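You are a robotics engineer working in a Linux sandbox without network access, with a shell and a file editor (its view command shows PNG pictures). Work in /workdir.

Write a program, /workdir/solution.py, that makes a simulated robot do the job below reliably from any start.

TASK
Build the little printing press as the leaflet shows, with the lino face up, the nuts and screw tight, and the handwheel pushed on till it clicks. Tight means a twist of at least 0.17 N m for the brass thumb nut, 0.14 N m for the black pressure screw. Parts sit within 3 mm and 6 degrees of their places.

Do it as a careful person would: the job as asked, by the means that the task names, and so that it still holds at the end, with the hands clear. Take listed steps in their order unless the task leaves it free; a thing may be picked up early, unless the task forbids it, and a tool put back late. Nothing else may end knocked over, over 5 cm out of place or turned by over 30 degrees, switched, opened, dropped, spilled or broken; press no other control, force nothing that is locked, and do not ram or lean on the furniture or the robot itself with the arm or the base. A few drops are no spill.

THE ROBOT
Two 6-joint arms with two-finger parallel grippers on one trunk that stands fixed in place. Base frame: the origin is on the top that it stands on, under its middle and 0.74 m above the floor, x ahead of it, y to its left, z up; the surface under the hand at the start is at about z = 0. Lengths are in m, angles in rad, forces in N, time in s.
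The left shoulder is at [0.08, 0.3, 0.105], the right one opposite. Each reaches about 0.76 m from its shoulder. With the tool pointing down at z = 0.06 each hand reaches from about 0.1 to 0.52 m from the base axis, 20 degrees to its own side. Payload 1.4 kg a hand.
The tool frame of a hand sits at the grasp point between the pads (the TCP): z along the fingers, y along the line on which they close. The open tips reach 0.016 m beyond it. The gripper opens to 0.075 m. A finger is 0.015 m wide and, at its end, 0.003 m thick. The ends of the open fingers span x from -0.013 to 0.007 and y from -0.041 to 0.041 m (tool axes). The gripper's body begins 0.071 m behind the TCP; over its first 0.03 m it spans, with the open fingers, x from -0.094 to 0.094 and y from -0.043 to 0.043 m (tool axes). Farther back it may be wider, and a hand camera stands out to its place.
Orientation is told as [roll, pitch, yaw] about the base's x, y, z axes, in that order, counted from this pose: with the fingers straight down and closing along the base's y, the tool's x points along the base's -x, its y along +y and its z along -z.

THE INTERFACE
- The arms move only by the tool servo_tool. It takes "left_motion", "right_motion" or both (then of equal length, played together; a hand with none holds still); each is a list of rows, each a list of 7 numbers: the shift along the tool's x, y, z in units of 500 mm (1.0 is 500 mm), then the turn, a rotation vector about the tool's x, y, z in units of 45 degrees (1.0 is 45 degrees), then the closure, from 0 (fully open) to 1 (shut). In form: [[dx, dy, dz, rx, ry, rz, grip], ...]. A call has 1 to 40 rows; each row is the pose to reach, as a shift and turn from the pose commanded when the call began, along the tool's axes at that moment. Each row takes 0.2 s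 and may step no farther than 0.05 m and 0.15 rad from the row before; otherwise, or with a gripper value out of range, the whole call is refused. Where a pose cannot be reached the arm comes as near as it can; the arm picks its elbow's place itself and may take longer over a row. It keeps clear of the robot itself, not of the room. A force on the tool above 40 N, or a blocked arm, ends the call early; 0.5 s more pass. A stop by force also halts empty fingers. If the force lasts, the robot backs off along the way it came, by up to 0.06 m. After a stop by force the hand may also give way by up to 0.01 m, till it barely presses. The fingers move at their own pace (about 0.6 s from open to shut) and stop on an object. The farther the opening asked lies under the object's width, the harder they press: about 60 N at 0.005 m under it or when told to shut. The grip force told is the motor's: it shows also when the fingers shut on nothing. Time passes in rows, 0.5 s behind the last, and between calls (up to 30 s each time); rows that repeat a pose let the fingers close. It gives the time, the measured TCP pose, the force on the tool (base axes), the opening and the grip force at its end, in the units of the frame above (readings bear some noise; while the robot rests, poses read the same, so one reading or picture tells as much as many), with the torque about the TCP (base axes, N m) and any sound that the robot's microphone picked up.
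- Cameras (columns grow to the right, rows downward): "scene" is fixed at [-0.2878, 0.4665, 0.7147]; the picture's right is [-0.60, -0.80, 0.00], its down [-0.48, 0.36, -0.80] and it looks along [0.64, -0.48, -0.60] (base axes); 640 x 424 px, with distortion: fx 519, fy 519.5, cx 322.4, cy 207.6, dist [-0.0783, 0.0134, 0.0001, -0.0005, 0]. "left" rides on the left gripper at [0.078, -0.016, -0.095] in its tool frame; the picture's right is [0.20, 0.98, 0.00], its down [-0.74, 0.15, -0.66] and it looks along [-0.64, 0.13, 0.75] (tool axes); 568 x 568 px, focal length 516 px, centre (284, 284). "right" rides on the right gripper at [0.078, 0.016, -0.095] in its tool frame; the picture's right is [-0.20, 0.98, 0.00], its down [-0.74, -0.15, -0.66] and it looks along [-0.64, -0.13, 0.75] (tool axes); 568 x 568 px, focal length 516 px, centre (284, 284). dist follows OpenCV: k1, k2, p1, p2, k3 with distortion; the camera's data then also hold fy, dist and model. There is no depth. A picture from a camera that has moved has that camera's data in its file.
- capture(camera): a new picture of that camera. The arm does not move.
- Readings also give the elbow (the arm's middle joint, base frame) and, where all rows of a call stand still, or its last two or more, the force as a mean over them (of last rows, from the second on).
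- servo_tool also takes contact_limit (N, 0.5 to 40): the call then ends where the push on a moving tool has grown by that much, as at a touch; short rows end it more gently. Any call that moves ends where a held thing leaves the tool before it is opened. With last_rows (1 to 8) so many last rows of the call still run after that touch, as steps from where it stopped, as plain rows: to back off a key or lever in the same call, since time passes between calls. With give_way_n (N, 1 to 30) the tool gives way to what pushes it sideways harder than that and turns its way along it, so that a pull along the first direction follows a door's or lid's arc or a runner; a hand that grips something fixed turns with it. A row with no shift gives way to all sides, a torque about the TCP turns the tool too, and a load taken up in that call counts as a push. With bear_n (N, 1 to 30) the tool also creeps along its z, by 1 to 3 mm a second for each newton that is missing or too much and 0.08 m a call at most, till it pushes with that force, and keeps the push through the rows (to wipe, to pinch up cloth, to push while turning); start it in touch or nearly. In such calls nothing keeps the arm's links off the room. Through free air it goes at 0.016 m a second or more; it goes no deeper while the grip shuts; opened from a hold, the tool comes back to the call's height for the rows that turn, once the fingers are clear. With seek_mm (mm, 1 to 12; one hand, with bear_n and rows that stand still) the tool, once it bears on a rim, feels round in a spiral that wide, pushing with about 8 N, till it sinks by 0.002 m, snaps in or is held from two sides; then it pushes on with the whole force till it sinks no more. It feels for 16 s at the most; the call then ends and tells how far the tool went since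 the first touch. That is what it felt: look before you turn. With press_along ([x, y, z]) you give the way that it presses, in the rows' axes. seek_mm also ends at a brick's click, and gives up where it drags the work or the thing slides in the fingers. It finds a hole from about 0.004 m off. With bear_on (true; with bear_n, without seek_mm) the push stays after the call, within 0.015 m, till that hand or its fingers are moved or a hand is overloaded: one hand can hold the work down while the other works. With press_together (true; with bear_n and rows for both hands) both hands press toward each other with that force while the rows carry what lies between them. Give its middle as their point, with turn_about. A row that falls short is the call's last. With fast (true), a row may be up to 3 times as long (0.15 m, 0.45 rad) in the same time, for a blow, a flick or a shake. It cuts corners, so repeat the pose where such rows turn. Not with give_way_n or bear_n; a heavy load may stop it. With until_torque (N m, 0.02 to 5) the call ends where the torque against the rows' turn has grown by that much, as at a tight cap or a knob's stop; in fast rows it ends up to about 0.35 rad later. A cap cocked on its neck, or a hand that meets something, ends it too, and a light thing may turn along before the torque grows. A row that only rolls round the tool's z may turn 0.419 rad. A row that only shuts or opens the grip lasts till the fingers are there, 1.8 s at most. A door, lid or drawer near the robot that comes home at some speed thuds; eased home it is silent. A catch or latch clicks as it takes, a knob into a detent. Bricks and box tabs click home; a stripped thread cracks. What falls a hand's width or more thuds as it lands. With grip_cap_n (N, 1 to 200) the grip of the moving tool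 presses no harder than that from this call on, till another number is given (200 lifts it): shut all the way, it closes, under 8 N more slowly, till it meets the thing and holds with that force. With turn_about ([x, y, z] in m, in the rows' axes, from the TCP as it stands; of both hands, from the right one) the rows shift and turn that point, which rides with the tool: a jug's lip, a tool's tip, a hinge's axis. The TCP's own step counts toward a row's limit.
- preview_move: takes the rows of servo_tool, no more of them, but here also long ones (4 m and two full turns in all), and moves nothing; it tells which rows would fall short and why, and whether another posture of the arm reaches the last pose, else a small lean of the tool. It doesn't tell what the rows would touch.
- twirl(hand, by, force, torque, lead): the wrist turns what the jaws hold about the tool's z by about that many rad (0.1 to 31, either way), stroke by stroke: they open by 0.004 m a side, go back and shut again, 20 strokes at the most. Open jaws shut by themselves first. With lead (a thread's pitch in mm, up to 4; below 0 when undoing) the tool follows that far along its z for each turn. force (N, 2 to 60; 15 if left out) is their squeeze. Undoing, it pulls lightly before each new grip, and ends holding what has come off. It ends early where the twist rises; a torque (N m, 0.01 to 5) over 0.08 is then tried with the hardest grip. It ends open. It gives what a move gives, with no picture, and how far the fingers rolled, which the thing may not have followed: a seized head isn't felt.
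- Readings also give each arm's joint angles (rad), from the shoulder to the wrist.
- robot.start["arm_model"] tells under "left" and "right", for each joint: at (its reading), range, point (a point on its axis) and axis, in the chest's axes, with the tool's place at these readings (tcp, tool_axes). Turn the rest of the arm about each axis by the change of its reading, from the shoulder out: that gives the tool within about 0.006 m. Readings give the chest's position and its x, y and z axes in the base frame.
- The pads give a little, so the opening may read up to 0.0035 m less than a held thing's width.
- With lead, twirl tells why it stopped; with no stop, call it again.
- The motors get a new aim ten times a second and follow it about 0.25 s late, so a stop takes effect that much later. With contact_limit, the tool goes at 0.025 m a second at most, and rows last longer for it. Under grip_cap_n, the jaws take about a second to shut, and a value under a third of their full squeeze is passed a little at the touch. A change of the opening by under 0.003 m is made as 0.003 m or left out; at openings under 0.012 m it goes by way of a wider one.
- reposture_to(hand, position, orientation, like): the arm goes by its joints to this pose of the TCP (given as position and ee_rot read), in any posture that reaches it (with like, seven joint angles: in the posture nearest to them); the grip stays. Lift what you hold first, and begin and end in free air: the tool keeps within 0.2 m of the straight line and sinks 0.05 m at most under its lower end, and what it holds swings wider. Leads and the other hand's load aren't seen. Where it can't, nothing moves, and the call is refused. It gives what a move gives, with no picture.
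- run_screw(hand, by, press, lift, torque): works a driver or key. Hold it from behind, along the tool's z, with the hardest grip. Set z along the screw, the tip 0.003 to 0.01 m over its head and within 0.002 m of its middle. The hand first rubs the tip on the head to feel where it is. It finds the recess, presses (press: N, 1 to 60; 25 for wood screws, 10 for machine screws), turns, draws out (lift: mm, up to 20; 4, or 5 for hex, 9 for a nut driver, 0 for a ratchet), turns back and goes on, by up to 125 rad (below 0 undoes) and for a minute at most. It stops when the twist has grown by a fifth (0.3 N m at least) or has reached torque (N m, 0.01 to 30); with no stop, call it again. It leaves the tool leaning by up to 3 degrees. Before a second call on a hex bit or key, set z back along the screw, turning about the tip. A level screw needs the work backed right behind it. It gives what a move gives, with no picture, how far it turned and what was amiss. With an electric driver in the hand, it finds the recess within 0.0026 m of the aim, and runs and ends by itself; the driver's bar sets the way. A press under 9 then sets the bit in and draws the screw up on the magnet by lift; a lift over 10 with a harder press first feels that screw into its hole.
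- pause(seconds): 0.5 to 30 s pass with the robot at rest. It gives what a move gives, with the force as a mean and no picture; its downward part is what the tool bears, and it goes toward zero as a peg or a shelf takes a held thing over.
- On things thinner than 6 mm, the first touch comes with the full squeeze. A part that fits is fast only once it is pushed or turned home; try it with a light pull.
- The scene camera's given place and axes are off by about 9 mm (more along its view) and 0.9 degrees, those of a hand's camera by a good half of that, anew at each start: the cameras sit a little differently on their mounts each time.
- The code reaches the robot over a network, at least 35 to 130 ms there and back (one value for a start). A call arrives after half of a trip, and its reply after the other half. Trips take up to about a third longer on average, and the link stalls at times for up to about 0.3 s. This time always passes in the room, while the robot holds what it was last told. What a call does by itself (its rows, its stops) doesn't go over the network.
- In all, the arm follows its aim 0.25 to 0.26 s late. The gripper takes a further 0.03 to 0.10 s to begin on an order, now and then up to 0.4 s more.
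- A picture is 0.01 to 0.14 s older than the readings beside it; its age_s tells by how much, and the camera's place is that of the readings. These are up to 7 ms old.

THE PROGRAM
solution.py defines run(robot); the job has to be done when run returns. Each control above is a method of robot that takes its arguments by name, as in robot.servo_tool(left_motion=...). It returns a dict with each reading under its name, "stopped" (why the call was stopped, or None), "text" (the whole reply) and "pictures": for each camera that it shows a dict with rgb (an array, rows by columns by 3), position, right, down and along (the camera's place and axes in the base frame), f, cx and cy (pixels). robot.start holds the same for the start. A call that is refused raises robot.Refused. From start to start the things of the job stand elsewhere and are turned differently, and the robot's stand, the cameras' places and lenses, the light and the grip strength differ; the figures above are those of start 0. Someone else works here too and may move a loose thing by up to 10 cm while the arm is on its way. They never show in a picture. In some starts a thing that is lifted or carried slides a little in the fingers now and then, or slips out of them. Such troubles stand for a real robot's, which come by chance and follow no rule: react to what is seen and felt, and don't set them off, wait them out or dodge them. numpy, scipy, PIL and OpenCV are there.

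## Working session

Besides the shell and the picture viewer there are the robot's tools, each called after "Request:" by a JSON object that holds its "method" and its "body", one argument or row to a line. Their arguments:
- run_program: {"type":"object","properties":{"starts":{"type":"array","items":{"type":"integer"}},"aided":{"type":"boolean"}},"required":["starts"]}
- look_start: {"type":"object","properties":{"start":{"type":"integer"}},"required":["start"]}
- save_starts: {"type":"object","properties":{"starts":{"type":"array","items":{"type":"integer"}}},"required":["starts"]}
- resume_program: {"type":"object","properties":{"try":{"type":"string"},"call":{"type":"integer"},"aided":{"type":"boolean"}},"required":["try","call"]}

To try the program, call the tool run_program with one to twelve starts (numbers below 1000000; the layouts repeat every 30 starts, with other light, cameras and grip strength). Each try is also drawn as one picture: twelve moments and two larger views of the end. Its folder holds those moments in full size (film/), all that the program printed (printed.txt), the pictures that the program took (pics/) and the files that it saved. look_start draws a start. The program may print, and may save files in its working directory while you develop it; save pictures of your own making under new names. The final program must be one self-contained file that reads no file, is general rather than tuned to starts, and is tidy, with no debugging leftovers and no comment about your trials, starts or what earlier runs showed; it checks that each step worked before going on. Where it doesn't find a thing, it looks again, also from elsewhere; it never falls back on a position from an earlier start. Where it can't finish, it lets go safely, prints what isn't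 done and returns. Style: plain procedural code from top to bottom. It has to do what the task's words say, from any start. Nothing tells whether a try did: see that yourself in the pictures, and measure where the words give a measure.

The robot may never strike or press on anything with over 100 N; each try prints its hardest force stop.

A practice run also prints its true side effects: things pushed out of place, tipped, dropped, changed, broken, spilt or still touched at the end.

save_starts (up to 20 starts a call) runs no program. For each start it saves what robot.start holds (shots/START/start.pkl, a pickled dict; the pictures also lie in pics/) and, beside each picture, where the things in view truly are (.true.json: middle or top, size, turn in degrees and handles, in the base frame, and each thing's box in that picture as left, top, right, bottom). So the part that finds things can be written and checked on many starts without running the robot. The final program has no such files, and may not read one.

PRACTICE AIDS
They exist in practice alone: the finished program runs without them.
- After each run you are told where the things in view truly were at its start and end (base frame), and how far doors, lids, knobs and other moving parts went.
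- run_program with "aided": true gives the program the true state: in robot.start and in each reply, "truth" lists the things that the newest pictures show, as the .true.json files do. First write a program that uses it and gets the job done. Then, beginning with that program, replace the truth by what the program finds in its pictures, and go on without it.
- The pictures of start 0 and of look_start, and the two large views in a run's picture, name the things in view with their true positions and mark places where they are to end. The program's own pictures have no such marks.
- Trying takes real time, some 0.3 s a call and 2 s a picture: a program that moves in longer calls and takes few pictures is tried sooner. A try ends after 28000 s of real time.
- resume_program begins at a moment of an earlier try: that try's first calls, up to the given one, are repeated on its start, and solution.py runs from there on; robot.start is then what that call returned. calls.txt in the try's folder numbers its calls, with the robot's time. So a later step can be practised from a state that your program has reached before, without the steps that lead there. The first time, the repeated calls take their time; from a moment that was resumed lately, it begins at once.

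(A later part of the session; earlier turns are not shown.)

```bash
cd /workdir; cat src/i_handling.py; cat dev/spy.py
```

```text
# ---------------------------------------------------------------- taking and putting down

IN_HAND = np.array([2, 0.5, 2, 1, 4, 1])


def raised(pose, height, way=Z):
    return moved(height * way) @ pose


def tool_of(arm):
    return tool_at(arm, arm.joints)


def withdraw(arm, height, way=Z):
    """Draws the hand straight back, as far as the arm allows."""
    lifts = np.array([raised(tool_of(arm), lift, way) for lift in np.linspace(0, max(height, MM), 12)])
    fine = np.isfinite(strain(arm, joints_for(arm, lifts), 0))
    follow(arm, line_to(arm, lifts[max(np.append(fine, False).argmin() - 1, 0)]))


def stray(part, pose):
    """How far a part's corners lie from where they would at a pose, or at any that looks the same."""
    corners = part.shape.cloud
    return length(apply_all(pose @ part.kind.twins, corners) - apply(part.pose, corners)).max(1).min()


def nearest_twin(kind, pose, like):
    """The pose that looks the same as pose and is turned most like another."""
    if kind.round:
        axis = pose[:3, :3] @ kind.axis
        old = like[:3, :3] @ kind.axis
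        twin = rigid(unit(np.cross(old, axis)) * angle_between(old, axis)) @ like
        twin[:3, 3] = pose[:3, 3]
        return twin
    twins = pose @ kind.twins
    return twins[np.sum(twins[:, :3, :3] * like[:3, :3], axis=(1, 2)).argmax()]


def refit(view, part, spread):
    """Fits a part anew near its known pose. Tells whether it shows there."""
    known = part.pose
    score, share = best_fit(view, part, [known], spread)
    seen = score > 0.66 and share > 0.25 and tint_score(view, part, scenery()) > 0.4
    part.pose = nearest_twin(part.kind, part.pose, known) if seen else known
    return seen


def hand_tie(view, part, spread):
    return tie(view, invert(view.arm.eye), part, part.grasp, spread)


def fit_held(view, slack=1):
    """Finds how the part sits in the fingers of the hand that took a picture. Gives the fit's score."""
    part, fits = view.arm.held, []
    tool = view.pose @ invert(view.arm.eye)
    strays = world.chance.normal(size=(40, 6)) * IN_HAND * slack * np.repeat([MM, PI / 180], 3)
    poses = np.array([tool @ untwist(step) @ invert(part.grasp) for step in strays])
    for part.pose in [tool @ invert(part.grasp)] + [pose for _, pose in slide(view, part.shape, poses, 4, 1)[:3]]:
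        adjust([part], [(view, part)], [hand_tie(view, part, IN_HAND * slack)], scenery(), np.geomspace(5, 1, 8))
        fits.append((fit_score(view, part, scenery())[0], part.pose))
        if fits[-1][0] > 0.85:
            break
    score, pose = max(fits, key=lambda fit: fit[0])
    part.pose = nearest_twin(part.kind, pose, tool @ invert(part.grasp))
    part.grasp = invert(part.pose) @ tool
    return score


def pick(arm, part, grasp):
    """Takes a part. The hand's camera leads the fingers round it."""
    park(other(arm))
    set_fingers(arm, grasp.opening * MM)
    way = way_out(part.pose @ grasp.pose)
    travel(arm, joints_for(arm, raised(part.pose @ grasp.pose, HOVER, way)))
    try:
        for height, spread in ((HOVER / 2, (10, 10, 5, 4, 4, 6)), (0, (2, 2, 2, 2, 2, 2))):
            known = part.pose
            if not refit(snap(arm), part, spread) or stray(part, known) > 0.02:
                raise Trouble("the %s is not where it was seen" % part.kind.name)
            short = glide(arm, raised(part.pose @ grasp.pose, height, way), height > 0) @ way
        world.failures.append(part.pose @ grasp.pose)
        if short > 4 * MM:
            raise Trouble("the fingers do not get round the %s" % part.kind.name)
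        part.grasp, part.width = invert(part.pose) @ tool_of(arm), grasp.width
        set_fingers(arm, 0)
        if abs(arm.opening / MM + 1 - grasp.width) > 3:
            set_fingers(arm, grasp.opening * MM)
            raise Trouble("the fingers did not close well on the %s" % part.kind.name)
        part.grasp[:3, 3] -= part.grasp[:3, 1] * ((part.grasp[:3, 3] - grasp.pose[:3, 3]) @ part.grasp[:3, 1])
        arm.held, part.state = part, "held"
    finally:
        withdraw(arm, HOVER, Z if arm.held else way)
    fit_held(snap(arm))
    world.failures.pop()


def let_go(arm):
    relax(arm)
    part, arm.held = arm.held, None
    part.state = "loose"
    set_fingers(arm, min(part.width + 7, 75) * MM)


def held_grasp(part):
    return Record(poses=part.grasp[None], widths=[part.width], openings=[part.width])


def put_down(arm, poses):
    """Puts the held part on the board, in the first of these poses that the hand has room for."""
    part = arm.held
    maps = maps_around(part, 2, 8)
    for pose in poses:
        costs, stops = grasp_costs(arm, part.kind, held_grasp(part), pose, maps, [HOVER * Z, 0 * Z], 4 * MM, True)
        if np.isfinite(costs).any():
            tool = pose @ part.kind.twins[costs.argmin()] @ part.grasp
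            park(other(arm))
            travel(arm, joints_for(arm, raised(tool, HOVER)))
            advance(arm, raised(tool, -10 * MM))
            let_go(arm)
            return withdraw(arm, HOVER)
    raise Trouble("there is no place to put the %s down" % part.kind.name)


# ---------------------------------------------------------------- setting parts in

def register(view):
    """Corrects a view's pose, and with it the arm's, by the frame in it. Tells whether the frame shows."""
    known, fits = view.pose, []
    belief = tie(ORIGIN, known, view, HERE, (4, 4, 4, 1, 1, 1))
    for attempt in range(12):
        view.pose = known @ moved(world.chance.normal(size=3) * 3 * MM * (attempt > 0))
        adjust([view], [(view, world.frame)], [belief], scenery(), np.geomspace(7, 1, 10))
        fits.append((fit_score(view, world.frame, scenery())[0], view.pose))
        if fits[-1][0] > 0.8:
            break
    score, pose = max(fits, key=lambda fit: fit[0])
    view.pose = known
    if score > 0.68:
        move_view(view, pose)
    return score > 0.68


def move_view(view, pose):
    arm = view.arm
    view.pose, arm.offset = pose, pose @ invert(camera_at(arm, view.joints)) @ arm.offset
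    if arm.held:
        arm.held.pose = tool_of(arm) @ invert(arm.held.grasp)


def watch(arm, path):
    """Brings the other hand's camera to where it sees the held part from the side, clear of the arm's path."""
    part, watcher = arm.held, other(arm)
    swept = balls(arm, path).reshape(-1, 3)
    own = unit(camera_at(arm, arm.joints)[:3, 3] - middle_of(part))

    def dislike(joints, ways):
        room = ball_gap(balls(watcher, joints), RADII, swept, np.tile(RADII, len(path)))
        return np.where(room > 0.015, 4 * (ways @ own) ** 2 + 4 * (ways[:, 2] - 0.4) ** 2, np.inf)

    set_fingers(watcher, FULL_OPENING)
    return look_at(watcher, part, 0.19 + part.shape.radius / 2, 0.37, dislike)


def measure(arm, views, base):
    """Finds the held part and its base in the frame, from the hand's own picture and the other's."""
    part = arm.held
    views = [view for view in views if register(view) or view.arm is arm]
    fit_held(views[0])
    ties = [tie(ORIGIN, view.pose, view, HERE, (1, 1, 1, 0.3, 0.3, 0.3)) for view in views] + [hand_tie(views[0], part, IN_HAND)]
    bases = [base] * (base is not world.frame)
    ties += [anchor(base, (1, 1, 0.3, 0.2, 0.2, 0.7)) for base in bases]
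    adjust([part] + views + bases, list(itertools.product(views, [part, world.frame] + bases)), ties, scenery(), np.geomspace(5, 1, 8))
    tool = views[0].pose @ invert(arm.eye)
    part.grasp = invert(nearest_twin(part.kind, part.pose, tool @ invert(part.grasp))) @ tool
    for view in views:
        move_view(view, view.pose)


def line_up(arm, step, entry, gate, tolerance):
    """Brings the held part to a gate before its place, till both cameras see it in line."""
    part, watcher = arm.held, other(arm)
    for attempt in range(6):
        glide(arm, raised(base_pose(step) @ entry, gate, way_of(step)) @ part.grasp)
        if shows(watcher, part):
            side = snap(watcher)
        else:
            side = watch(arm, line_to(arm, base_pose(step) @ entry @ part.grasp, 0.03))
        measure(arm, [snap(arm), side], base_of(step))
        misses = apply(part.pose, part.shape.cloud) - apply(base_pose(step) @ entry, part.shape.cloud)
        if length(np.cross(misses, way_of(step))).max() < tolerance * (1 + 0.2 * attempt):
            return
    raise Trouble("the %s cannot be lined up" % part.kind.name)


def set_in(arm, step):
    """Carries the held part to its place, sets it in and lets go."""
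    part, way = arm.held, way_of(step)
    costs, stops = seat_costs(arm, part.kind, held_grasp(part), step, maps_around(part, 1, 4))
    if not np.isfinite(costs.min()):
        raise Trouble("the %s does not sit well in the fingers" % part.kind.name)
    twin, stop = part.kind.twins[costs.argmin()], stops.ravel()[costs.argmin()]

    def tool_out(place, height):
        return raised(base_pose(step) @ place @ twin, height, way) @ part.grasp

    park(other(arm))
    travel(arm, joints_for(arm, tool_out(step.entry, step.gates[0] + 0.005)))
    try:
        line_up(arm, step, step.entry @ twin, step.gates[0], 3 * MM)
        for attempt in range(6):
            line_up(arm, step, step.entry @ twin, step.gates[-1], MM)
            aside = moved(np.cross(world.chance.normal(size=3), way) * 0.25 * MM * attempt)
            if step.threaded:
                return screw_down(arm, step, tool_out(step.seat, 0))
            if step.name == "handwheel":
                return push_on(arm, step, tool_out(step.seat, 0))
            if (glide(arm, aside @ tool_out(step.entry, max(step.gates[-1] - 0.012, stop - MM)), False) @ way < 2.5 * MM
                    and advance(arm, tool_out(step.seat, stop - MM)) < 5 * MM
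                    and glide(arm, tool_out(step.seat, stop - MM), False) @ way < 3.5 * MM):
                return let_go(arm)
        world.failures.append(tool_out(step.seat, 0))
        raise Trouble("the %s does not go in" % part.kind.name)
    finally:
        withdraw(arm, (tool_out(step.entry, step.gates[0] + 0.005) - tool_of(arm))[:3, 3] @ way, way)


def shows(arm, thing):
    view = foreseen(arm, arm.joints)
    return length(view.pose[:3, 3] - middle_of(thing)) < 0.4 and share_in_sight(view, thing) > 0.35


def check_seat(part, step):
    """Looks at a part that was set in. Gives the shift from its place to where it is."""
    seat, tried = base_pose(step) @ step.seat, [np.zeros(3)]
    last = nearest_twin(part.kind, part.pose, seat)
    part.pose = seat
    for attempt, arm in enumerate(sorted(world.arms, key=lambda arm: (not shows(arm, part), -arm.opening)) * 2):
        part.pose = seat
        if attempt == 0 and shows(arm, part):
            view = snap(arm)
        else:
            park(other(arm))
            set_fingers(arm, FULL_OPENING)
            view = look_at(arm, part, 0.19 + part.shape.radius / 2, 0.33, lambda joints, ways: 2 * (ways @ np.array(tried).T).max(1))
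        tried.append(unit(view.pose[:3, 3] - middle_of(part)))
        if register(view):
            score, share = best_fit(view, part, [seat, last], (2, 2, 4, 2, 2, 2))
            if score > 0.7 and share > 0.25:
                adjust([part], [(view, part)], [anchor(part, (1, 1, 1, 2, 2, 2), nearest_twin(part.kind, seat, part.pose))], scenery(), (1.5, 1, 1))
                part.pose = nearest_twin(part.kind, part.pose, seat)
                return middle_of(part) - apply(seat, part.shape.centre)
    forget(part)
    raise Trouble("the %s is not seen in its place" % part.kind.name)


def poking_pose(part, point, way, distance):
    """An arm and a pose in which its shut fingertips touch a point of a part, with room to push on."""
    before, after = (widened(height_map(obstacles(apart)), 1) for apart in (None, part))
    tips = fingers_shape(0).corners[fingers_shape(0).corners[:, 2] > 0.015]
    yaw, pitch, roll = world.chance.uniform(-1, 1, (3, 4000)) * [[PI], [1.2], [0.6]]
    tools = spin(2, yaw) @ spin(1, pitch) @ spin(0, roll) @ TOOL_DOWN
    ends = apply_all(tools, tips - tips.mean(0))
    tools[:, :3, 3] = point - tools[:, :3, :3] @ tips.mean(0) - way * (ends @ way).max(1)[:, None]
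    costs = np.array([reach_costs(arm, tools, [HOVER * Z - 0.006 * way, distance * way]) for arm in world.arms]) - tools[:, :3, 2] @ way
    for a, k in zip(*np.unravel_index(np.argsort(costs, axis=None)[:np.isfinite(costs).sum()], costs.shape)):
        points = apply(tools[k], hand_points(world.arms[a].side, 0, 0))
        if min(headroom(before, points - 0.006 * way), headroom(after, points + distance * way)) > 1.5 * MM:
            return world.arms[a], tools[k]
    raise Trouble("the fingertips do not get at the %s" % part.kind.name)


def push_home(part, step, shift):
    """Pushes a part that stands off its place along one axis."""
    seat = base_pose(step) @ step.seat
    local = shift @ seat[:3, :3]
    back = np.sign(local) * (np.abs(local) == np.abs(local).max())
    way = -seat[:3, :3] @ back
    face = part.shape.centre + back * (part.shape.high - part.shape.centre)
    distance = (apply(seat, face) - apply(part.pose, face)) @ way
    point = apply(part.pose, face) + (apply(seat, face) - apply(part.pose, face) - distance * way) / 3
    arm, tool = poking_pose(part, point, way, distance)
    park(other(arm))
    set_fingers(arm, 0)
    travel(arm, joints_for(arm, raised(tool, HOVER * Z - 0.006 * way, 1)))
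    for height in (HOVER / 3, 0):
        register(snap(arm))
        glide(arm, raised(tool, height * Z - 0.006 * way, 1))
    register(snap(arm))
    glide(arm, raised(tool, distance + 0.3 * MM, way), False)
    withdraw(arm, 0.012, -way)
    withdraw(arm, HOVER + 0.03)
    part.pose = moved(distance * way) @ part.pose


def fit_part(step):
    """Does one step of the leaflet."""
    kind = world.kinds[step.name]
    for attempt in range(10):
        part = find(kind)
        try:
            arm, grasp, downs = plan(part, step, 2.5 + attempt)
            pick(arm, part, grasp)
            if downs:
                put_down(arm, downs)
                continue
            set_in(arm, step)
            for _ in range(3):
                shift = check_seat(part, step)
                if stray(part, base_pose(step) @ step.seat) < 2.5 * MM:
                    part.state, part.step = "fitted", step
                    return map_ground()
                push_home(part, step, shift)
        except Trouble as trouble:
            print(trouble)
            for arm in world.arms:
                if arm.held:
                    put_down(arm, table_poses(arm.held))
    raise Trouble("the %s could not be fitted" % step.name)
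import pickle as _pk,time as _tm,traceback as _tb,os as _os,glob as _gl
np.set_printoptions(precision=1,suppress=True,linewidth=200)
class Spy:
    def __init__(s,robot): s.r=robot;s.start=robot.start;s.Refused=robot.Refused;s.log=[];s.truth=None;s.n=0;s.t=0
    def __getattr__(s,name):
        def call(**kw):
            assert _tm.time()-_T0<LIMIT,'time is up'
            r=getattr(s.r,name)(**kw);s.n+=1;s.truth=r.get('truth',s.truth);s.t=r.get('time',s.t)
            if r.get('stopped'): log('STOPPED',r['stopped'])
            if name!='capture' and any(w in r.get('text','') for w in ('sound','click','thud','crack','heard')): log('SOUND',[l for l in r['text'].split('\n') if any(w in l for w in ('sound','click','thud','crack','heard'))])
            s.log.append((name,kw,{k:v for k,v in r.items() if k!='pictures'}));return r
        return call
LIMIT=6000;_T0=_tm.time();_L=open('log.txt','w');_last=[None]
def log(*a): _print('%d'%getattr(getattr(world,'robot',None),'n',0),*a,file=_L,flush=True)
_print=print
def print(*a): log('PRINT',*a)
def mm(T): return np.r_[twist(T)[:3]*1000,np.degrees(twist(T)[3:])]
def rel(p): return mm(invert(world.frame.pose)@p)
def state():
    return dict(n=world.robot.n,frame=world.frame.pose,unseen=world.unseen,margin=world.margin,failures=world.failures,
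      arms=[{k:v for k,v in vars(a).items() if k not in('held','sample')}|dict(held=next((i for i,p in enumerate(world.parts) if p is a.held),None),sample=Record(f=a.sample.f,size=a.sample.size,centre=a.sample.centre)) for a in world.arms],
      parts=[{k:v for k,v in vars(p).items() if k not in('kind','shape')}|dict(kind=p.kind.name) for p in world.parts])
def checkpoint(name): _pk.dump(state(),open('ck_%s.pkl'%name,'wb'));log('checkpoint',name,'sim %.0f real %.0f'%(world.robot.t,_tm.time()-_T0))
def restore(robot,d):
    if isinstance(d,str): d=_pk.load(open(_gl.glob(d)[0],'rb'))
    world.robot,world.kinds,world.chance=robot,make_kinds(),np.random.default_rng(0);robot.n=d['n']
    world.frame=make_thing(frame_shape(),d['frame'],None);world.fixtures=[world.frame,make_thing(board_shape(),d['frame']),make_thing(surroundings_shape(),d['frame'])]
    world.unseen,world.margin,world.failures,world.looker=d['unseen'],d['margin'],d['failures'],None;world.mistakes=[]
    world.parts=[Record(**p|dict(kind=world.kinds[p['kind']],shape=world.kinds[p['kind']].shape)) for p in d['parts']]
    world.arms=[Record(**a|dict(held=None if a['held'] is None else world.parts[a['held']])) for a in d['arms']]
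    map_ground()
_o=dict(globals())
def snap(arm):
    v=_o['snap'](arm);v.n=world.robot.n;_os.makedirs('v',exist_ok=True);cv2.imwrite('v/%04d.png'%v.n,v.rgb.astype(np.uint8)[...,::-1])
    if hasattr(world,'unseen'): _pk.dump(state()|dict(arm=arm.name,white=v.white,truth=world.robot.truth),open('v/%04d.pkl'%v.n,'wb'))
    return v
def draw(view,things,tag=''):
    im=(255*(view.rgb/255.)**0.6).astype(np.uint8);U=[edge_pixels(view,invert(view.pose)@t.pose,seen_edges(view,t,scenery()))[1] for t in things]
    u=project(view,apply(invert(view.pose)@things[0].pose,things[0].shape.cloud));c=(u.min(0)+u.max(0))/2;r=min(284,(u.max(0)-u.min(0)).max()*0.7+40);c=(c.clip(r,568-r)-r).astype(int);r=int(2*r)
    im=cv2.resize(im[c[1]:c[1]+r,c[0]:c[0]+r],(400,400),interpolation=cv2.INTER_CUBIC if r<400 else cv2.INTER_AREA)
    for k,uv in enumerate(U):
        for u in uv: cv2.circle(im,tuple((((u-c+0.5)*400/r-0.5)*16).astype(int)),12,[(255,0,255),(0,255,255),(255,255,0)][k%3],-1,cv2.LINE_AA,4)
    im=np.ascontiguousarray(im[::-1,::-1]);cv2.putText(im,'%d%s %s'%(view.n,view.arm.name[0],tag),(3,16),0,0.55,(255,255,0),2);_os.makedirs('o',exist_ok=True);cv2.imwrite('o/%04d.jpg'%view.n,im[...,::-1])
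def hook(name,after):
    if name not in _o: return
    def f(*a,**k):
        r=_o[name](*a,**k);after(r,*a,**k);return r
    globals()[name]=f
sc=lambda v,p:'%.2f/%.2f/%.2f'%(*fit_score(v,p,scenery()),tint_score(v,p,scenery()))
hook('refit',lambda r,v,p,s:(log('refit',r,sc(v,p),rel(p.pose)),draw(v,[p],'refit')))
hook('examine',lambda r,v,p:(log('examine',p.kind.name,'%.2f'%p.credit,sc(v,p),rel(p.pose)),draw(v,[p],'examine')))
hook('fit_held',lambda r,v,*a:(_last[0] is not None and abs(_last[0].n-v.n)<2 or log('held %.2f'%r,mm(v.arm.held.grasp)),draw(v,[v.arm.held],'held')))
hook('register',lambda r,v:(_last.__setitem__(0,v),r or (log('register failed',sc(v,world.frame)),draw(v,[world.frame],'register'))))
def _m(r,arm,views,base):
    p=arm.held;log('measure',*[sc(v,p)[:9]+':'+sc(v,world.frame)[:4] for v in views],rel(p.pose),'grasp',mm(p.grasp)[:3])
    for v in views: draw(v,[p,world.frame]+[base]*(base is not world.frame),'measure')
hook('measure',_m)
hook('plan',lambda r,p,s,t:log('plan',p.kind.name,r[0].name,'cost %.1f'%r[1].cost,'w',r[1].width,mm(r[1].pose),len(r[2])))
hook('advance',lambda r,arm,*a:log('advance short %.1f'%(r*1000),'F',np.array(world.reading[arm.name+'_wrist_force'])))
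hook('glide',lambda r,arm,tool,free=True:log('  glide' if free else '  press',r*1000,*([] if free else ['F',np.array(world.reading[arm.name+'_wrist_force'])])))
hook('poking_pose',lambda r,p,*a:log('poke',r[0].name,a[-1]*1000,rel(r[1])[:3],r[1][:3,2]))
hook('set_fingers',lambda r,arm,o,**k:o<0.07 and log('fingers %.0f -> %.1f'%(o*1000,arm.opening*1000)))
hook('check_seat',lambda r,p,s:(log('seat',p.kind.name,r*1000,sc(_last[0],p),rel(p.pose)),draw(_last[0],[p,world.frame],'seat')))
def saved(f):
    def run(robot):
        spy=Spy(robot);t0=_tm.time();c0=_tm.process_time()
        try: f(spy)
        except Exception: _print(_tb.format_exc()[-500:]);log(_tb.format_exc())
        _print('real %.0f s cpu %.0f s calls %d'%(_tm.time()-t0,_tm.process_time()-c0,spy.n))
        if type(robot).__name__!='Fake': _pk.dump(spy.log,open('calls.pkl','wb'))
    return run
```

```bash
cd /workdir; cat src/c_vision.py src/c_with_search.py; cat dev/ed.py dev/mk.py dev/st.py; cat dev/lg
```

```text
# ---------------------------------------------------------------- pictures

def make_view(shot, pose):
    """A picture with its camera's pose. The image is scaled so that its grain is about one."""
    rgb = shot["rgb"].astype(np.float32)
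    image = np.sqrt(cv2.GaussianBlur(rgb, (0, 0), 0.7) + 4)
    grain = np.median(length(image[:, 2:] - image[:, :-2]))
    return Record(rgb=rgb, image=image / max(grain, 0.05), pose=pose, f=shot["f"], size=np.array(rgb.shape[1::-1]),
                  centre=np.array([shot["cx"], shot["cy"]]) - 0.5, white=np.median(rgb, axis=(0, 1)),
                  screens=[], balls=np.zeros((0, 4)), maps={})


def project(view, points):
    """Pixels of points that are given in the camera's axes."""
    return points[..., :2] / np.maximum(points[..., 2:], 1e-3) * view.f + view.centre


def look_up(image, pixels):
    pixels = pixels.astype(np.float32).reshape(len(pixels), -1, 2)
    return cv2.remap(image, pixels[..., 0], pixels[..., 1], cv2.INTER_LINEAR, borderMode=cv2.BORDER_REPLICATE)


def outline(shape, eye):
    """The edge samples that an eye sees on the shape alone."""
    towards = eye - shape.edges[:, :3]
    one, two = (np.sum(towards * shape.edges[:, k:k + 3], axis=1) > 0 for k in (6, 9))
    edges = shape.edges[(one ^ two) | (one & two & shape.sharp)]
    return edges[~hidden(shape, eye, edges[:, :3])]


def facing_skin(shape, eye):
    index = np.nonzero(np.sum(unit(eye - shape.skin[:, :3]) * shape.skin[:, 3:], axis=1) > 0.15)[0]
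    return index[~hidden(shape, eye, shape.skin[index, :3])]


def in_sight(view, thing, points, screens):
    """Which points of a thing lie in the picture and behind none of the screens."""
    placed = apply(thing.pose, points)
    local = apply(invert(view.pose), placed)
    pixels = project(view, local)
    clear = (pixels > 4).all(1) & (pixels < view.size - 5).all(1) & (local[:, 2] > 0.02)
    eye = view.pose[:3, 3]
    rays, reach = unit(placed - eye), length(placed - eye)[:, None]
    ahead = rays @ (view.balls[:, :3] - eye).T
    clear &= ~((length(view.balls[:, :3] - eye) ** 2 - ahead ** 2 < view.balls[:, 3] ** 2) & (ahead > 0) & (ahead < reach)).any(1)
    for screen in screens:
        middle = apply(screen.pose, screen.shape.centre) - eye
        near = clear & (middle @ middle - (rays @ middle) ** 2 < (screen.shape.radius + 2 * MM) ** 2)
        if screen is not thing and near.any():
            back = invert(screen.pose)
            clear[near] = ~hidden(screen.shape, apply(back, eye), apply(back, placed[near]), screen.swell)
    return clear


def screens_of(view, things):
    """What may hide something in a view: the given things, and the hands as they stood then."""
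    return list(things) + [Record(shape=shape, pose=view.pose @ pose, swell=swell) for shape, pose, swell in view.screens]


def edge_pixels(view, relative, edges):
    """Camera points, pixels and image normals of edge samples."""
    points = apply(relative, edges[:, :3])
    pixels = project(view, points)
    along = unit(project(view, points + 0.1 * MM * edges[:, 3:6] @ relative[:3, :3].T) - pixels)
    return points, pixels, along[:, ::-1] * [1, -1]


def seen_edges(view, thing, things):
    edges = outline(thing.shape, apply(invert(thing.pose), view.pose[:3, 3]))
    return edges[in_sight(view, thing, edges[:, :3], screens_of(view, things))]


def match_edges(view, pixels, normals, width):
    """For each sample: the offset to the likeliest edge across it, and how good that edge is."""
    reach = int(max(3, 2.5 * width))
    offsets = np.arange(-reach - 1, reach + 1.01, 0.5)
    line = pixels[:, None] + offsets[:, None] * normals[:, None]
    aside = normals[:, None, ::-1] * [1, -1]
    strands = [look_up(view.image, line + k * aside) for k in (-2, 0, 2)]
    profile = sum(strands) / 3
    across = length(profile[:, 3:-1] - profile[:, 1:-3])
    along = length((strands[2] - strands[0])[:, 2:-2]) / 4
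    offsets = offsets[2:-2]
    peak = np.zeros_like(across)
    peak[:, 1:-1] = (across[:, 1:-1] > across[:, :-2]) & (across[:, 1:-1] >= across[:, 2:])
    worth = peak * across ** 2 / (across ** 2 + 2 + 2 * along ** 2) * np.exp(-0.5 * (offsets / width) ** 2)
    best, rows = worth.argmax(1).clip(1, len(offsets) - 2), np.arange(len(pixels))
    a, b, c = (across[rows, best + k] for k in (-1, 0, 1))
    return offsets[best] + 0.25 * np.clip((a - c) / np.minimum(a - 2 * b + c, -1e-6), -2, 2), worth[rows, best]


def tie(first, on_first, second, on_second, spread):
    """A belief that two places coincide, within spread (mm and degrees, in their own axes)."""
    return first, on_first, second, on_second, 1 / (np.array(spread) * np.repeat([MM, PI / 180], 3))


def adjust(free, sights, ties, things, widths):
    """Moves the free views and things till the edges of all sights (view, thing) lie on the pictures' edges.

    Gives the covariance of the first of them, in its own axes."""
    place = {id(item): slice(6 * k, 6 * k + 6) for k, item in enumerate(free)}

    def spread_out(*parts):
        rows = np.zeros((len(parts[0][1]), 6 * len(free)))
        for item, columns in parts:
            if id(item) in place:
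                rows[:, place[id(item)]] += columns
        return rows

    for round_, width in enumerate(widths):
        if round_ % 2 == 0:
            samples = [seen_edges(view, thing, things) for view, thing in sights]
        slopes, misses, worths = [np.zeros((0, 6 * len(free)))], [[]], [[]]
        for (view, thing), edges in zip(sights, samples):
            if len(edges) < 6:
                continue
            relative = invert(view.pose) @ thing.pose
            points, pixels, normals = edge_pixels(view, relative, edges)
            miss, worth = match_edges(view, pixels, normals, width)
            pull = np.c_[normals, -np.sum(normals * points[:, :2], axis=1) / points[:, 2]] * view.f / points[:, 2:]
            own = pull @ relative[:3, :3]
            slopes.append(spread_out((thing, np.c_[own, np.cross(edges[:, :3], own)]),
                                     (view, -np.c_[pull, np.cross(points, pull)])))
            misses.append(miss)
            worths.append(worth / max(1, width / 1.5) ** 2)
        slopes, misses, worths = np.vstack(slopes), np.concatenate(misses), np.concatenate(worths)
        stiffness, drive = np.eye(6 * len(free)) * 1e-3, np.zeros(6 * len(free))
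        for first, on_first, second, on_second, weights in ties:
            rows = weights[:, None] * spread_out((first, -adjoint(invert(on_first))), (second, adjoint(invert(on_second))))
            stiffness += rows.T @ rows
            drive -= rows.T @ (weights * twist(invert(first.pose @ on_first) @ second.pose @ on_second))
        step = np.zeros(6 * len(free))
        for _ in range(4):
            weighted = slopes.T * (worths / (1 + ((misses - slopes @ step) / (0.5 * width)) ** 2))
            step = np.linalg.solve(weighted @ slopes + stiffness, weighted @ misses + drive)
        for item in free:
            item.pose = item.pose @ untwist(step[place[id(item)]])
    return invert(weighted @ slopes + stiffness)[:6, :6]



def fit_score(view, thing, things):
    """How well the picture bears out a thing's edges, most of all its silhouette, and the share of them in sight."""
    eye = apply(invert(thing.pose), view.pose[:3, 3])
    whole = outline(thing.shape, eye)
    edges = whole[in_sight(view, thing, whole[:, :3], screens_of(view, things))]
    if len(edges) < 12:
        return 0, 0
    _, pixels, normals = edge_pixels(view, invert(view.pose) @ thing.pose, edges)
    misses, worths = match_edges(view, pixels, normals, 3)
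    hits = worths * (np.abs(misses) < 1.2)
    rim = np.prod([np.sum((eye - edges[:, :3]) * edges[:, k:k + 3], axis=1) for k in (6, 9)], axis=0) < 0
    present = np.average(np.minimum(hits / 0.5, 1), weights=0.3 + rim)
    return 0.4 * hits.sum() / (worths.sum() + 0.1) + 0.6 * present, len(edges) / len(whole)

# ---------------------------------------------------------------- searching pictures

TINTS = ["green", "bronze", "brass", "black", "red", "steel", "wood", "print"]
BORDER = 100


def ramp(values, none, full):
    return np.clip((values - none) / (full - none), 0, 1)


def tint_fits(view, colours):
    """For each tint, how well the colours fit it."""
    red, light, blue = np.moveaxis(np.log((colours + 3) / (view.white + 3)), -1, 0)
    warm, yellow = red - light, light - blue
    plain = ramp(np.abs(warm - 0.03) + np.abs(yellow) + 0.06 * np.minimum(light, 0), 0.22, 0.1)
    return [ramp(warm, -0.08, -0.2), ramp(yellow, 0.3, 0.55) * ramp(yellow - warm, 0.05, 0.25),
            ramp(yellow, 0.3, 0.5) * ramp(yellow - 1.6 * warm, -0.05, 0.2), plain * ramp(light, -0.25, -0.6),
            ramp(warm - yellow, 0.15, 0.45), plain * ramp(light, -1.3, -0.7), ramp(warm, 0.12, 0.25) * ramp(yellow, 0.1, 0.25),
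            ramp(warm, 0.015, 0.05) * ramp(yellow, 0.2, 0.11)]


def tint_score(view, thing, things):
    """How well the picture bears out a thing's colours."""
    shape = thing.shape
    index = facing_skin(shape, apply(invert(thing.pose), view.pose[:3, 3]))
    index = index[in_sight(view, thing, shape.skin[index, :3], screens_of(view, things))]
    if len(index) < 4:
        return 0
    pixels = project(view, apply(invert(view.pose) @ thing.pose, shape.skin[index, :3]))
    fits = tint_fits(view, look_up(cv2.blur(view.rgb, (3, 3)), pixels)[:, 0])
    return np.mean([fits[TINTS.index(tint)][k] for k, tint in enumerate(shape.tint[index])])


def edge_maps(view, size):
    """For eight directions, how clearly an edge runs by each pixel."""
    small = cv2.resize(view.image, size, interpolation=cv2.INTER_AREA)
    right, down = cv2.Sobel(small, -1, 1, 0) / 8, cv2.Sobel(small, -1, 0, 1) / 8
    cosine, sine = (right ** 2 - down ** 2).sum(2), (2 * right * down).sum(2)
    power = np.hypot(cosine, sine) + 1e-6
    crest = np.maximum(np.sqrt(power) - 0.8 * cv2.blur(np.sqrt(power), (7, 7)), 0) ** 2
    fits = [np.maximum(0, (cosine * np.cos(turn) + sine * np.sin(turn)) / power) ** 2 for turn in np.arange(8) * PI / 4]
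    return [cv2.GaussianBlur(cv2.dilate(fit * crest / (crest + 0.25), np.ones((3, 3))), (0, 0), 0.8) for fit in fits]


def feature_maps(view, shrink):
    """Edge and tint maps at a reduced size, with a neutral value on the fingers and round the picture."""
    if shrink not in view.maps:
        size = tuple(view.size // shrink)
        maps = np.array(edge_maps(view, size) + tint_fits(view, cv2.resize(view.rgb, size, interpolation=cv2.INTER_AREA)), np.float32)
        covered = np.zeros(size[::-1], np.uint8)
        for shape, pose, _ in view.screens[:1]:
            for solid in shape.solids:
                cv2.fillConvexPoly(covered, cv2.convexHull((project(view, apply(pose, solid)) / shrink).astype(np.int32)), 1)
        maps[:, cv2.dilate(covered, np.ones((3, 3))) > 0] = 0.3
        view.maps[shrink] = np.pad(maps, ((0, 0), (BORDER, BORDER), (BORDER, BORDER)), constant_values=0.3)
    return view.maps[shrink]


def features(shape, eye):
    """A sample of the edges and skin that show from about this eye: points, edge directions and tint channels."""
    way = eye - shape.centre
    key = (*np.round(unit(way) * 8), length(way) < 4 * shape.radius)
    if key not in shape.outlines:
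        chance = np.random.default_rng(0)
        edges, skin = outline(shape, eye), facing_skin(shape, eye)
        edges, skin = edges[np.resize(chance.permutation(len(edges)), 72)], np.resize(chance.permutation(skin), 24)
        shape.outlines[key] = (np.vstack([edges[:, :3], shape.skin[skin, :3]]), edges[:, 3:6],
                               [8 + TINTS.index(tint) for tint in shape.tint[skin]])
    return shape.outlines[key]


def slide(view, shape, poses, reach, coarsest=3):
    """Shifts each pose by up to reach pixels to where it fits the picture best. Gives (score, pose), best first."""
    relative = invert(view.pose) @ poses
    middles = apply_all(relative, shape.centre[None])[:, 0]
    shrink = 2 ** int(np.clip(np.log2(shape.radius * view.f / length(middles[0]) / 13), 1, coarsest))
    points, directions, tints = map(np.array, zip(*[features(shape, invert(pose)[:3, 3]) for pose in relative]))
    pixels = project(view, apply_all(relative, points))
    along = project(view, apply_all(relative, points[:, :72] + 0.1 * MM * directions)) - pixels[:, :72]
    channels = np.hstack([np.round(np.arctan2(along[..., 1], along[..., 0]) * 8 / PI + 4).astype(int) % 8, tints])
    maps, reach = feature_maps(view, shrink), int(reach / shrink) + 1
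    windows = np.lib.stride_tricks.sliding_window_view(maps, (2 * reach + 1,) * 2, axis=(1, 2))
    corners = (((pixels + 0.5) / shrink).astype(int) + BORDER - reach).clip(0, np.array(windows.shape[2:0:-1]) - 1)
    found = []
    for pose, middle, channel, corner in zip(relative, middles, channels, corners):
        scores = windows[channel, corner[:, 1], corner[:, 0]].mean(0)
        shift = np.array(np.unravel_index(scores.argmax(), scores.shape))[::-1] - reach
        ray = np.append(middle[:2] / middle[2] + shift * shrink / view.f, 1)
        found.append((scores.max(), view.pose @ rigid(np.cross(unit(middle), unit(ray))) @ pose))
    return sorted(found, key=lambda entry: -entry[0])


def resting(shape, up, height=0):
    """The pose of a shape that rests this way up, with its middle over the origin."""
    pose = rigid(unit(np.cross(up, Z) + 1e-6 * X) * angle_between(up, Z)) @ moved(-shape.centre)
    return moved((height - apply(pose, shape.corners)[:, 2].min()) * Z) @ pose


def rest_poses(kind, ups, step=10):
    """The different looking poses of a kind on a level top."""
    poses = []
    for up in ups:
        upright = abs(up @ kind.axis) > 0.99
        turns = np.arange(0, 360 / len(kind.twins) if upright else 360, 360 if upright and kind.round else step)
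        poses += list(spin(2, np.radians(turns)) @ resting(kind.shape, up))
    return np.array(poses)


def search(view, kind, height, wanted):
    """Likely poses of a kind on a top at this height, at the places that are wanted. Gives (score, pose), best first."""
    found = []
    poses, eye = rest_poses(kind, kind.ups), view.pose[:3, 3]
    fitting = feature_maps(view, 4)[8 + TINTS.index(kind.tint), BORDER:, BORDER:]
    for pixel in itertools.product(range(55, view.size[0], 92), range(55, 400, 92)):
        ray = view.pose[:3, :3] @ np.append((pixel - view.centre) / view.f, 1)
        place = eye + ray * (eye[2] - height - kind.shape.centre[2]) / max(-ray[2], 0.01)
        column, row = np.array(pixel) // 4
        if wanted(place) and (fitting[max(row - 14, 0):row + 14, max(column - 14, 0):column + 14] > 0.45).sum() > 8:
            found += slide(view, kind.shape, moved((*place[:2], height)) @ poses, 52)[:3]
    return sorted(found, key=lambda entry: -entry[0])
def sub(f,a,b,every=False):
    f='/workdir/'+f;s=open(f).read();assert a in s,(f,a);open(f,'w').write(s.replace(a,b) if every else s.replace(a,b,1))
def cut(f,a,b,new=''):
    f='/workdir/'+f;s=open(f).read();i=s.index(a);j=s.index(b,i+1) if b else len(s);open(f,'w').write(s[:i]+new+s[j:])
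A,B,C,CS,D,E,F,G,H,I,J,Z=['src/'+n+'.py' for n in 'a_geometry b_shapes c_vision c_with_search d_arms e_motion f_looking g_finding h_planning i_handling j_screwing z_run'.split()]
import sys,glob
src=''.join(open(f).read() for f in sorted(glob.glob('/workdir/src/*.py')))
for f in sys.argv[1:]: src+='\n\n'+open('/workdir/dev/'+f).read()
open('/workdir/solution.py','w').write(src)
# offline: load the program with a saved state.  from st import *; v=state_at(dir,n)
import sys,os; sys.path.insert(0,'/workdir/dev')
from dv import *
import glob as _g
_src=''.join(open(f).read() for f in sorted(_g.glob('/workdir/src/*.py')))
open('/tmp/built.py','w').write(_src);exec(compile(_src,'/tmp/built.py','exec'),globals())
def rundir(d): return d if '/' in d else _g.glob('/workdir/runs/%s*'%d.replace(':','_start'))[0]
def load_state(d):
    world.kinds,world.chance=getattr(world,'kinds',None) or make_kinds(),np.random.default_rng(0)
    if not hasattr(world,'_sh'): world._sh=frame_shape(),board_shape(),surroundings_shape()
    world.fixtures=[make_thing(s,d['frame']) for s in world._sh];world.frame=world.fixtures[0]
    world.unseen,world.margin,world.failures,world.looker=d['unseen'],d['margin'],d['failures'],None;world.mistakes=[]
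    world.parts=[Record(**p|dict(kind=world.kinds[p['kind']],shape=world.kinds[p['kind']].shape)) for p in d['parts']]
    world.arms=[Record(**a|dict(held=None if a['held'] is None else world.parts[a['held']])) for a in d['arms']]
    map_ground()
def state_at(run,n):
    r=rundir(run);d=pickle.load(open(f'{r}/v/{n:04d}.pkl','rb'));load_state(d);arm=[a for a in world.arms if a.name==d['arm']][0]
    rgb=cv2.imread(f'{r}/v/{n:04d}.png')[...,::-1]
    v=add_screens(make_view(dict(rgb=rgb,f=arm.sample.f,cx=arm.sample.centre[0]+.5,cy=arm.sample.centre[1]+.5),camera_at(arm,arm.joints)),arm,arm.joints)
    v.arm,v.joints,v.white,v.truth,v.n=arm,arm.joints,d['white'],d['truth'],n;return v
def mm(T): return np.r_[twist(T)[:3]*1000,np.degrees(twist(T)[3:])].round(1)
def rel(p): return mm(invert(world.frame.pose)@p)
#!/bin/bash
# lg RUN:START lo hi [pattern]
d=$(ls -d /workdir/runs/${1/:/_start} | head -1)
awk -v a=${2:-0} -v b=${3:-99999} '$1+0>=a && $1+0<=b' $d/log.txt | grep -aE "${4:-.}" | sed -E 's/ +/ /g; s/\[ /[/g; s/ \]/]/g; s/([0-9])\.([] ])/\1\2/g' | cut -c1-${W:-150}
```

```bash
cd /workdir; ls runs | tail -8; ls runs/020_start2; cat dev/fake.py
```

```text
018_start17
018_start21
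018_start28
019_start24
020_start17
020_start2
020_start24
020_start7
calls.pkl
calls.txt
ck_cal.pkl
ck_s0.pkl
ck_s1.pkl
ck_s2.pkl
ck_s3.pkl
ck_s4.pkl
ck_survey.pkl
film
film.png
log.txt
o
pics
printed.txt
solution.py
v
# kinematic stand-in for the simulator, with a plain renderer
from dv import *
from lay import layout
NAMES={'bronze fork bearing':'bearing','black pressure block':'block','steel roller':'steel roller','black rubber roller':'rubber roller','press bed':'bed','lino block':'lino','steel yoke':'yoke','green bridge plate':'bridge','brass thumb nut':'nut','black pressure screw':'screw','red handwheel':'handwheel'}
G=build('a','b','c','d');globals().update(G)
KINDS=make_kinds();KINDS['frame']=make_kind('frame',frame_shape(),'green',[Z],[]);BOARD=board_shape()
def truth_pose(t):
    k=KINDS[NAMES[t['name']]];y=np.radians(t['yaw']);R=rigid(Z*(y+PI/2));n=k.name
    if n in('steel roller','rubber roller','handwheel'): R=np.eye(4)
    elif t['tilt']>3: R=R@rigid(X*np.radians(t['tilt']))
    if n=='bearing' and t['tilt']>60 and t['centre'][2]>0.0175-0.006*(t['centre'][0]<0.16): R=rigid(Z*y)@rigid(Y*PI/2)
    P=moved(t['centre'])@R@moved(-k.shape.centre)
    return k,P
def true_things(s):
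    F,T=layout(s);F=moved([F[0],F[1],0.006]);P=[]
    for t in T:
        if t['name'] in NAMES:
            k,pose=truth_pose(t)
            if not any(p.kind is k and length(p.pose[:3,3]-pose[:3,3])<0.005 for p in P): P.append(Record(kind=k,shape=k.shape,pose=pose))
    for n,at in dict(block=(.12,.07,0),lino=(-.2,.15,-.006),screw=(.1,.25,0),bearing=(-.2,.08,-.006),bridge=(.085,-.1,0),nut=(.05,-.34,0)).items():
        k=KINDS[n]
        if sum(p.kind is k for p in P)<1+(n in('block','bearing','nut')): P.append(Record(kind=k,shape=k.shape,pose=F@moved(at)@resting(k.shape,k.ups[0])))
    k=KINDS['rubber roller']
    if not any(p.kind is k for p in P): P.append(Record(kind=k,shape=k.shape,pose=F@moved((-.03,-.195,.02))))
    return F,P
COL=dict(green=(20,70,45),steel=(150,145,135),bronze=(130,80,35),brass=(170,140,50),black=(18,18,20),red=(150,25,20),wood=(190,155,105),print=(150,140,125),grey=(105,105,102))
def render(cam,things,f=516.4):
    uv=np.stack(np.meshgrid(np.arange(568.),np.arange(568.)),-1);D=np.dstack([(uv-283.5)/f,np.ones((568,568))]).astype(np.float32)
    W=D@cam[:3,:3].T;zb=np.where(W[...,2]<-1e-3,-cam[2,3]/np.minimum(W[...,2],-1e-3),9);im=np.zeros((568,568,3))+(175,140,95)
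    for t in things:
        rel=invert(cam)@t.pose;back=invert(rel);ends=list(t.shape.first)+[None]
        for i,sol in enumerate(t.shape.solids):
            p=apply(rel,sol)
            if p[:,2].max()<0.01: continue
            u=p[:,:2]/np.maximum(p[:,2:],0.005)*f+283.5;a=np.floor(u.min(0)).clip(0,568).astype(int);b=np.ceil(u.max(0)+1).clip(0,568).astype(int)
            if (b<=a).any(): continue
            sl=np.s_[a[1]:b[1],a[0]:b[0]];pl=t.shape.planes[ends[i]:ends[i+1]].astype(np.float32);n=pl[:,:3]@back[:3,:3].astype(np.float32)
            s=D[sl]@n.T;s[np.abs(s)<1e-9]=1e-9;m=-(pl[:,:3]@back[:3,3]+pl[:,3]).astype(np.float32)/s;e=np.where(s<0,m,0);k=e.argmax(2);e=e.max(2);hit=(e<np.where(s>0,m,9).min(2))&(e<zb[sl])&(e>0.005)
            tint=t.shape.tint[np.abs((t.shape.skin[:,:3]@pl[:,:3].T+pl[:,3]).max(1)).argmin()]
            sh=0.7+0.42*(pl[:,:3]@t.pose[:3,:3].T)@unit(np.array([-.5,.35,.8]));zb[sl][hit]=e[hit];im[sl][hit]=sh[k[hit],None]*COL[tint]
    return (cv2.GaussianBlur(im,(0,0),0.8)+np.random.normal(0,1.5,im.shape)).clip(0,255).astype(np.uint8)
class Fake:
    fake=True
    class Refused(Exception): pass
    def __init__(s,n,blind=False):
        rng=s.rng=np.random.default_rng(n);st=pickle.load(open(f'/workdir/shots/{n%30}/start.pkl','rb'));s.A={};s.blind=blind;s.rows=0;s.calls=-2;s.pics=0;s.warned=set()
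        F,s.parts=true_things(n);s.fix=[Record(shape=KINDS['frame'].shape,pose=F,kind=KINDS['frame']),Record(shape=BOARD,pose=F,kind=Record(name='board'))];s.F=F;s.seats=[]
        for h in('left','right'):
            a=s.A[h]=make_arm(st,h);a.joints=solve(a,read_pose(st,h));a.cmd=links(a,a.joints+rng.normal(0,.003,6))[-1];a.opening=0.075
            a.errors=rng.normal(size=18)*([.03]*6+[.03]*6+[.003,.003,.005]+[.004]*3);a.eye=a.lens@untwist(a.errors[12:]);a.force=np.zeros(3)
        s.start={**st,**s.read(),'pictures':{h:s.capture(h)['pictures'][h] for h in s.A}}
    def read(s,text='',stopped=None):
        r=dict(text=text,stopped=stopped)
        for h,a in s.A.items():
            P=links(a,a.joints)[-1];L=P@TOOL_DOWN
            r.update({h+'_position':P[:3,3].round(4),h+'_ee_rot':np.round([np.arctan2(L[2,1],L[2,2]),-np.arcsin(L[2,0]),np.arctan2(L[1,0],L[0,0])],3),h+'_gripper_width':a.opening,h+'_wrist_force':a.force,h+'_wrist_torque':np.zeros(3),h+'_grasp_force':0})
        return r
    def capture(s,camera):
        a=s.A[camera];s.pics+=1;s.calls+=1;C=links(a,a.joints)[-1]@a.lens
        hands=[Record(shape=fingers_shape(round(b.opening*1000)) if b is a else hand_shape(b.side,5*round(b.opening*200)),pose=tool_at(b,b.joints)) for b in s.A.values()]
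        s.last=render(camera_at(a,a.joints),s.fix+s.parts+hands)
        return dict(pictures={camera:dict(rgb=s.last,position=C[:3,3],right=C[:3,0],down=C[:3,1],along=C[:3,2],f=516.4,cx=284.,cy=284.)})
    def pause(s,seconds): return s.read()
    def watch(s,a):
        T=tool_at(a,a.joints)
        for t in s.fix+s.parts:
            if t is a.held: continue
            for nm,sh,P in [('hand',hand_shape(a.side,5*int(np.ceil(a.opening*200))),T)]+([(a.held.kind.name,a.held.shape,a.held.pose)] if a.held else []):
                g=gap(t.shape,t.pose,sh,P,0.001)
                if g<-0.002 and (nm,t.kind.name) not in s.warned: s.warned.add((nm,t.kind.name));print('  !! %d %s %s hits %s by %.1f'%(s.calls,a.name,nm,t.kind.name,-g*1000))
    def fingers(s,a,want):
        T=tool_at(a,a.joints)
        if a.held and want>a.opening+0.001:
            p,a.held=a.held,None;a.opening=want
            for kind,seat in s.seats:
                if kind==p.kind.name:
                    for tw in p.kind.twins:
                        d=invert(s.F@seat)@p.pose@tw;e=apply(d,p.shape.centre)-p.shape.centre;ax=Y if kind=='handwheel' else Z
                        if length(np.cross(e,ax))<0.003+0.003*(kind=='lino') and abs(e@ax)<0.06 and (angle_between(d[:3,:3]@p.kind.axis,p.kind.axis) if p.kind.round else length(twist(d)[3:]))<0.16: p.pose=s.F@seat;return
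            up=max([u for v in p.kind.ups for u in(v,-v)],key=lambda u:(p.pose[:3,:3]@u)[2]) if not p.kind.round else min([p.kind.axis,-p.kind.axis,unit(p.pose[2,:3]-p.kind.axis*(p.pose[2,:3]@p.kind.axis))],key=lambda u:-(p.pose[:3,:3]@u)[2])
            c=apply(p.pose,p.shape.centre);w=p.pose[:3,:3]@up;p.pose=turned_about(c,unit(np.cross(w,Z))*angle_between(w,Z))@p.pose
            l=c-s.F[:3,3];dz=(0.006 if -.17<l[0]<.13 and abs(l[1])<.38 else 0)-apply(p.pose,p.shape.corners)[:,2].min();p.pose=moved(dz*Z)@p.pose;print('  (put %s down, drop %.0f)'%(p.kind.name,-dz*1000));return
        if a.held: return
        if want<a.opening:
            for p in s.parts:
                q=apply(invert(T)@p.pose,np.vstack([p.shape.hull_points,p.shape.skin[:,:3]]));q=q[(q[:,0]<0.008)&(q[:,0]>-0.006-0.9*(0.016-q[:,2]))&(q[:,2]<0.016)&(q[:,2]>-0.035)&(abs(q[:,1])<a.opening/2+0.001)]
                if len(q) and np.ptp(q[:,1])>want:
                    a.opening=np.ptp(q[:,1]);a.held=p;p.grasp=moved(-Y*(q[:,1].max()+q[:,1].min())/2)@invert(T)@p.pose;p.pose=T@p.grasp;return
        a.opening=want
    def servo_tool(s,left_motion=None,right_motion=None,**kw):
        a=s.A['left' if left_motion else 'right'];rows=np.array(left_motion or right_motion);assert 0<len(rows)<=40 and np.isfinite(rows).all();s.rows+=len(rows);s.calls+=1
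        P=[a.cmd]+[a.cmd@untwist(r[:6]*([.5]*3+[PI/4]*3)) for r in rows];text=''
        for u,v in zip(P,P[1:]):
            d=twist(invert(u)@v)
            if length(d[:3])>0.05 or length(d[3:])>0.15: raise s.Refused('step %s'%d)
        for k,(r,T) in enumerate(zip(rows,P[1:])):
            q=solve(a,T)
            if not ((q>a.limits[:,0]-[0,0,.4,0,.3,0])&(q<a.limits[:,1]+[0,0,0,0,.3,0])).all(): print('  !! out of reach',q);text='out of reach';break
            a.cmd=T;pl=np.array([4.2,9,8,8,6,6])*1e-3;a.joints=(q+0.3*(a.joints.clip(q-pl,q+pl)-q) if (np.abs(q-a.joints)<5*pl).all() else a.joints.clip(q-pl,q+pl))+s.rng.normal(0,0.0004,6)
            if a.held:
                a.held.pose=tool_at(a,a.joints)@a.held.grasp
                for kind,seat in s.seats:
                    ax=-Y if kind=='handwheel' else Z;e=apply(a.held.pose,a.held.shape.centre)-apply(s.F@seat,a.held.shape.centre)
                    if kind==a.held.kind.name and length(np.cross(e,ax))<0.004 and -0.05<e@ax<0:
                        a.joints=solve(a,moved(-ax*(e@ax))@T);a.held.pose=tool_at(a,a.joints)@a.held.grasp
            s.fingers(a,0.075*(1-r[6]))
            if k%2==0: s.watch(a)
        return s.read(text)
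if __name__=='__main__':
    import subprocess
    src=''.join(open(f).read() for f in sorted(glob.glob('/workdir/src/*.py')))+''.join('\n\n'+open('/workdir/dev/'+f).read() for f in sys.argv[2:])
    open('/tmp/sol.py','w').write(src)
    for n in sys.argv[1].split(','):
        g={'__name__':'sol'};exec(compile(src,'/tmp/sol.py','exec'),g);r=Fake(int(n));r.seats=[(t.name,t.seat) for t in g['STEPS']]+[(t.name,t.ledge) for t in g['STEPS'] if t.ledge is not None];print('== start',n);g['run'](r);print('rows',r.rows,'pictures',r.pics)
```

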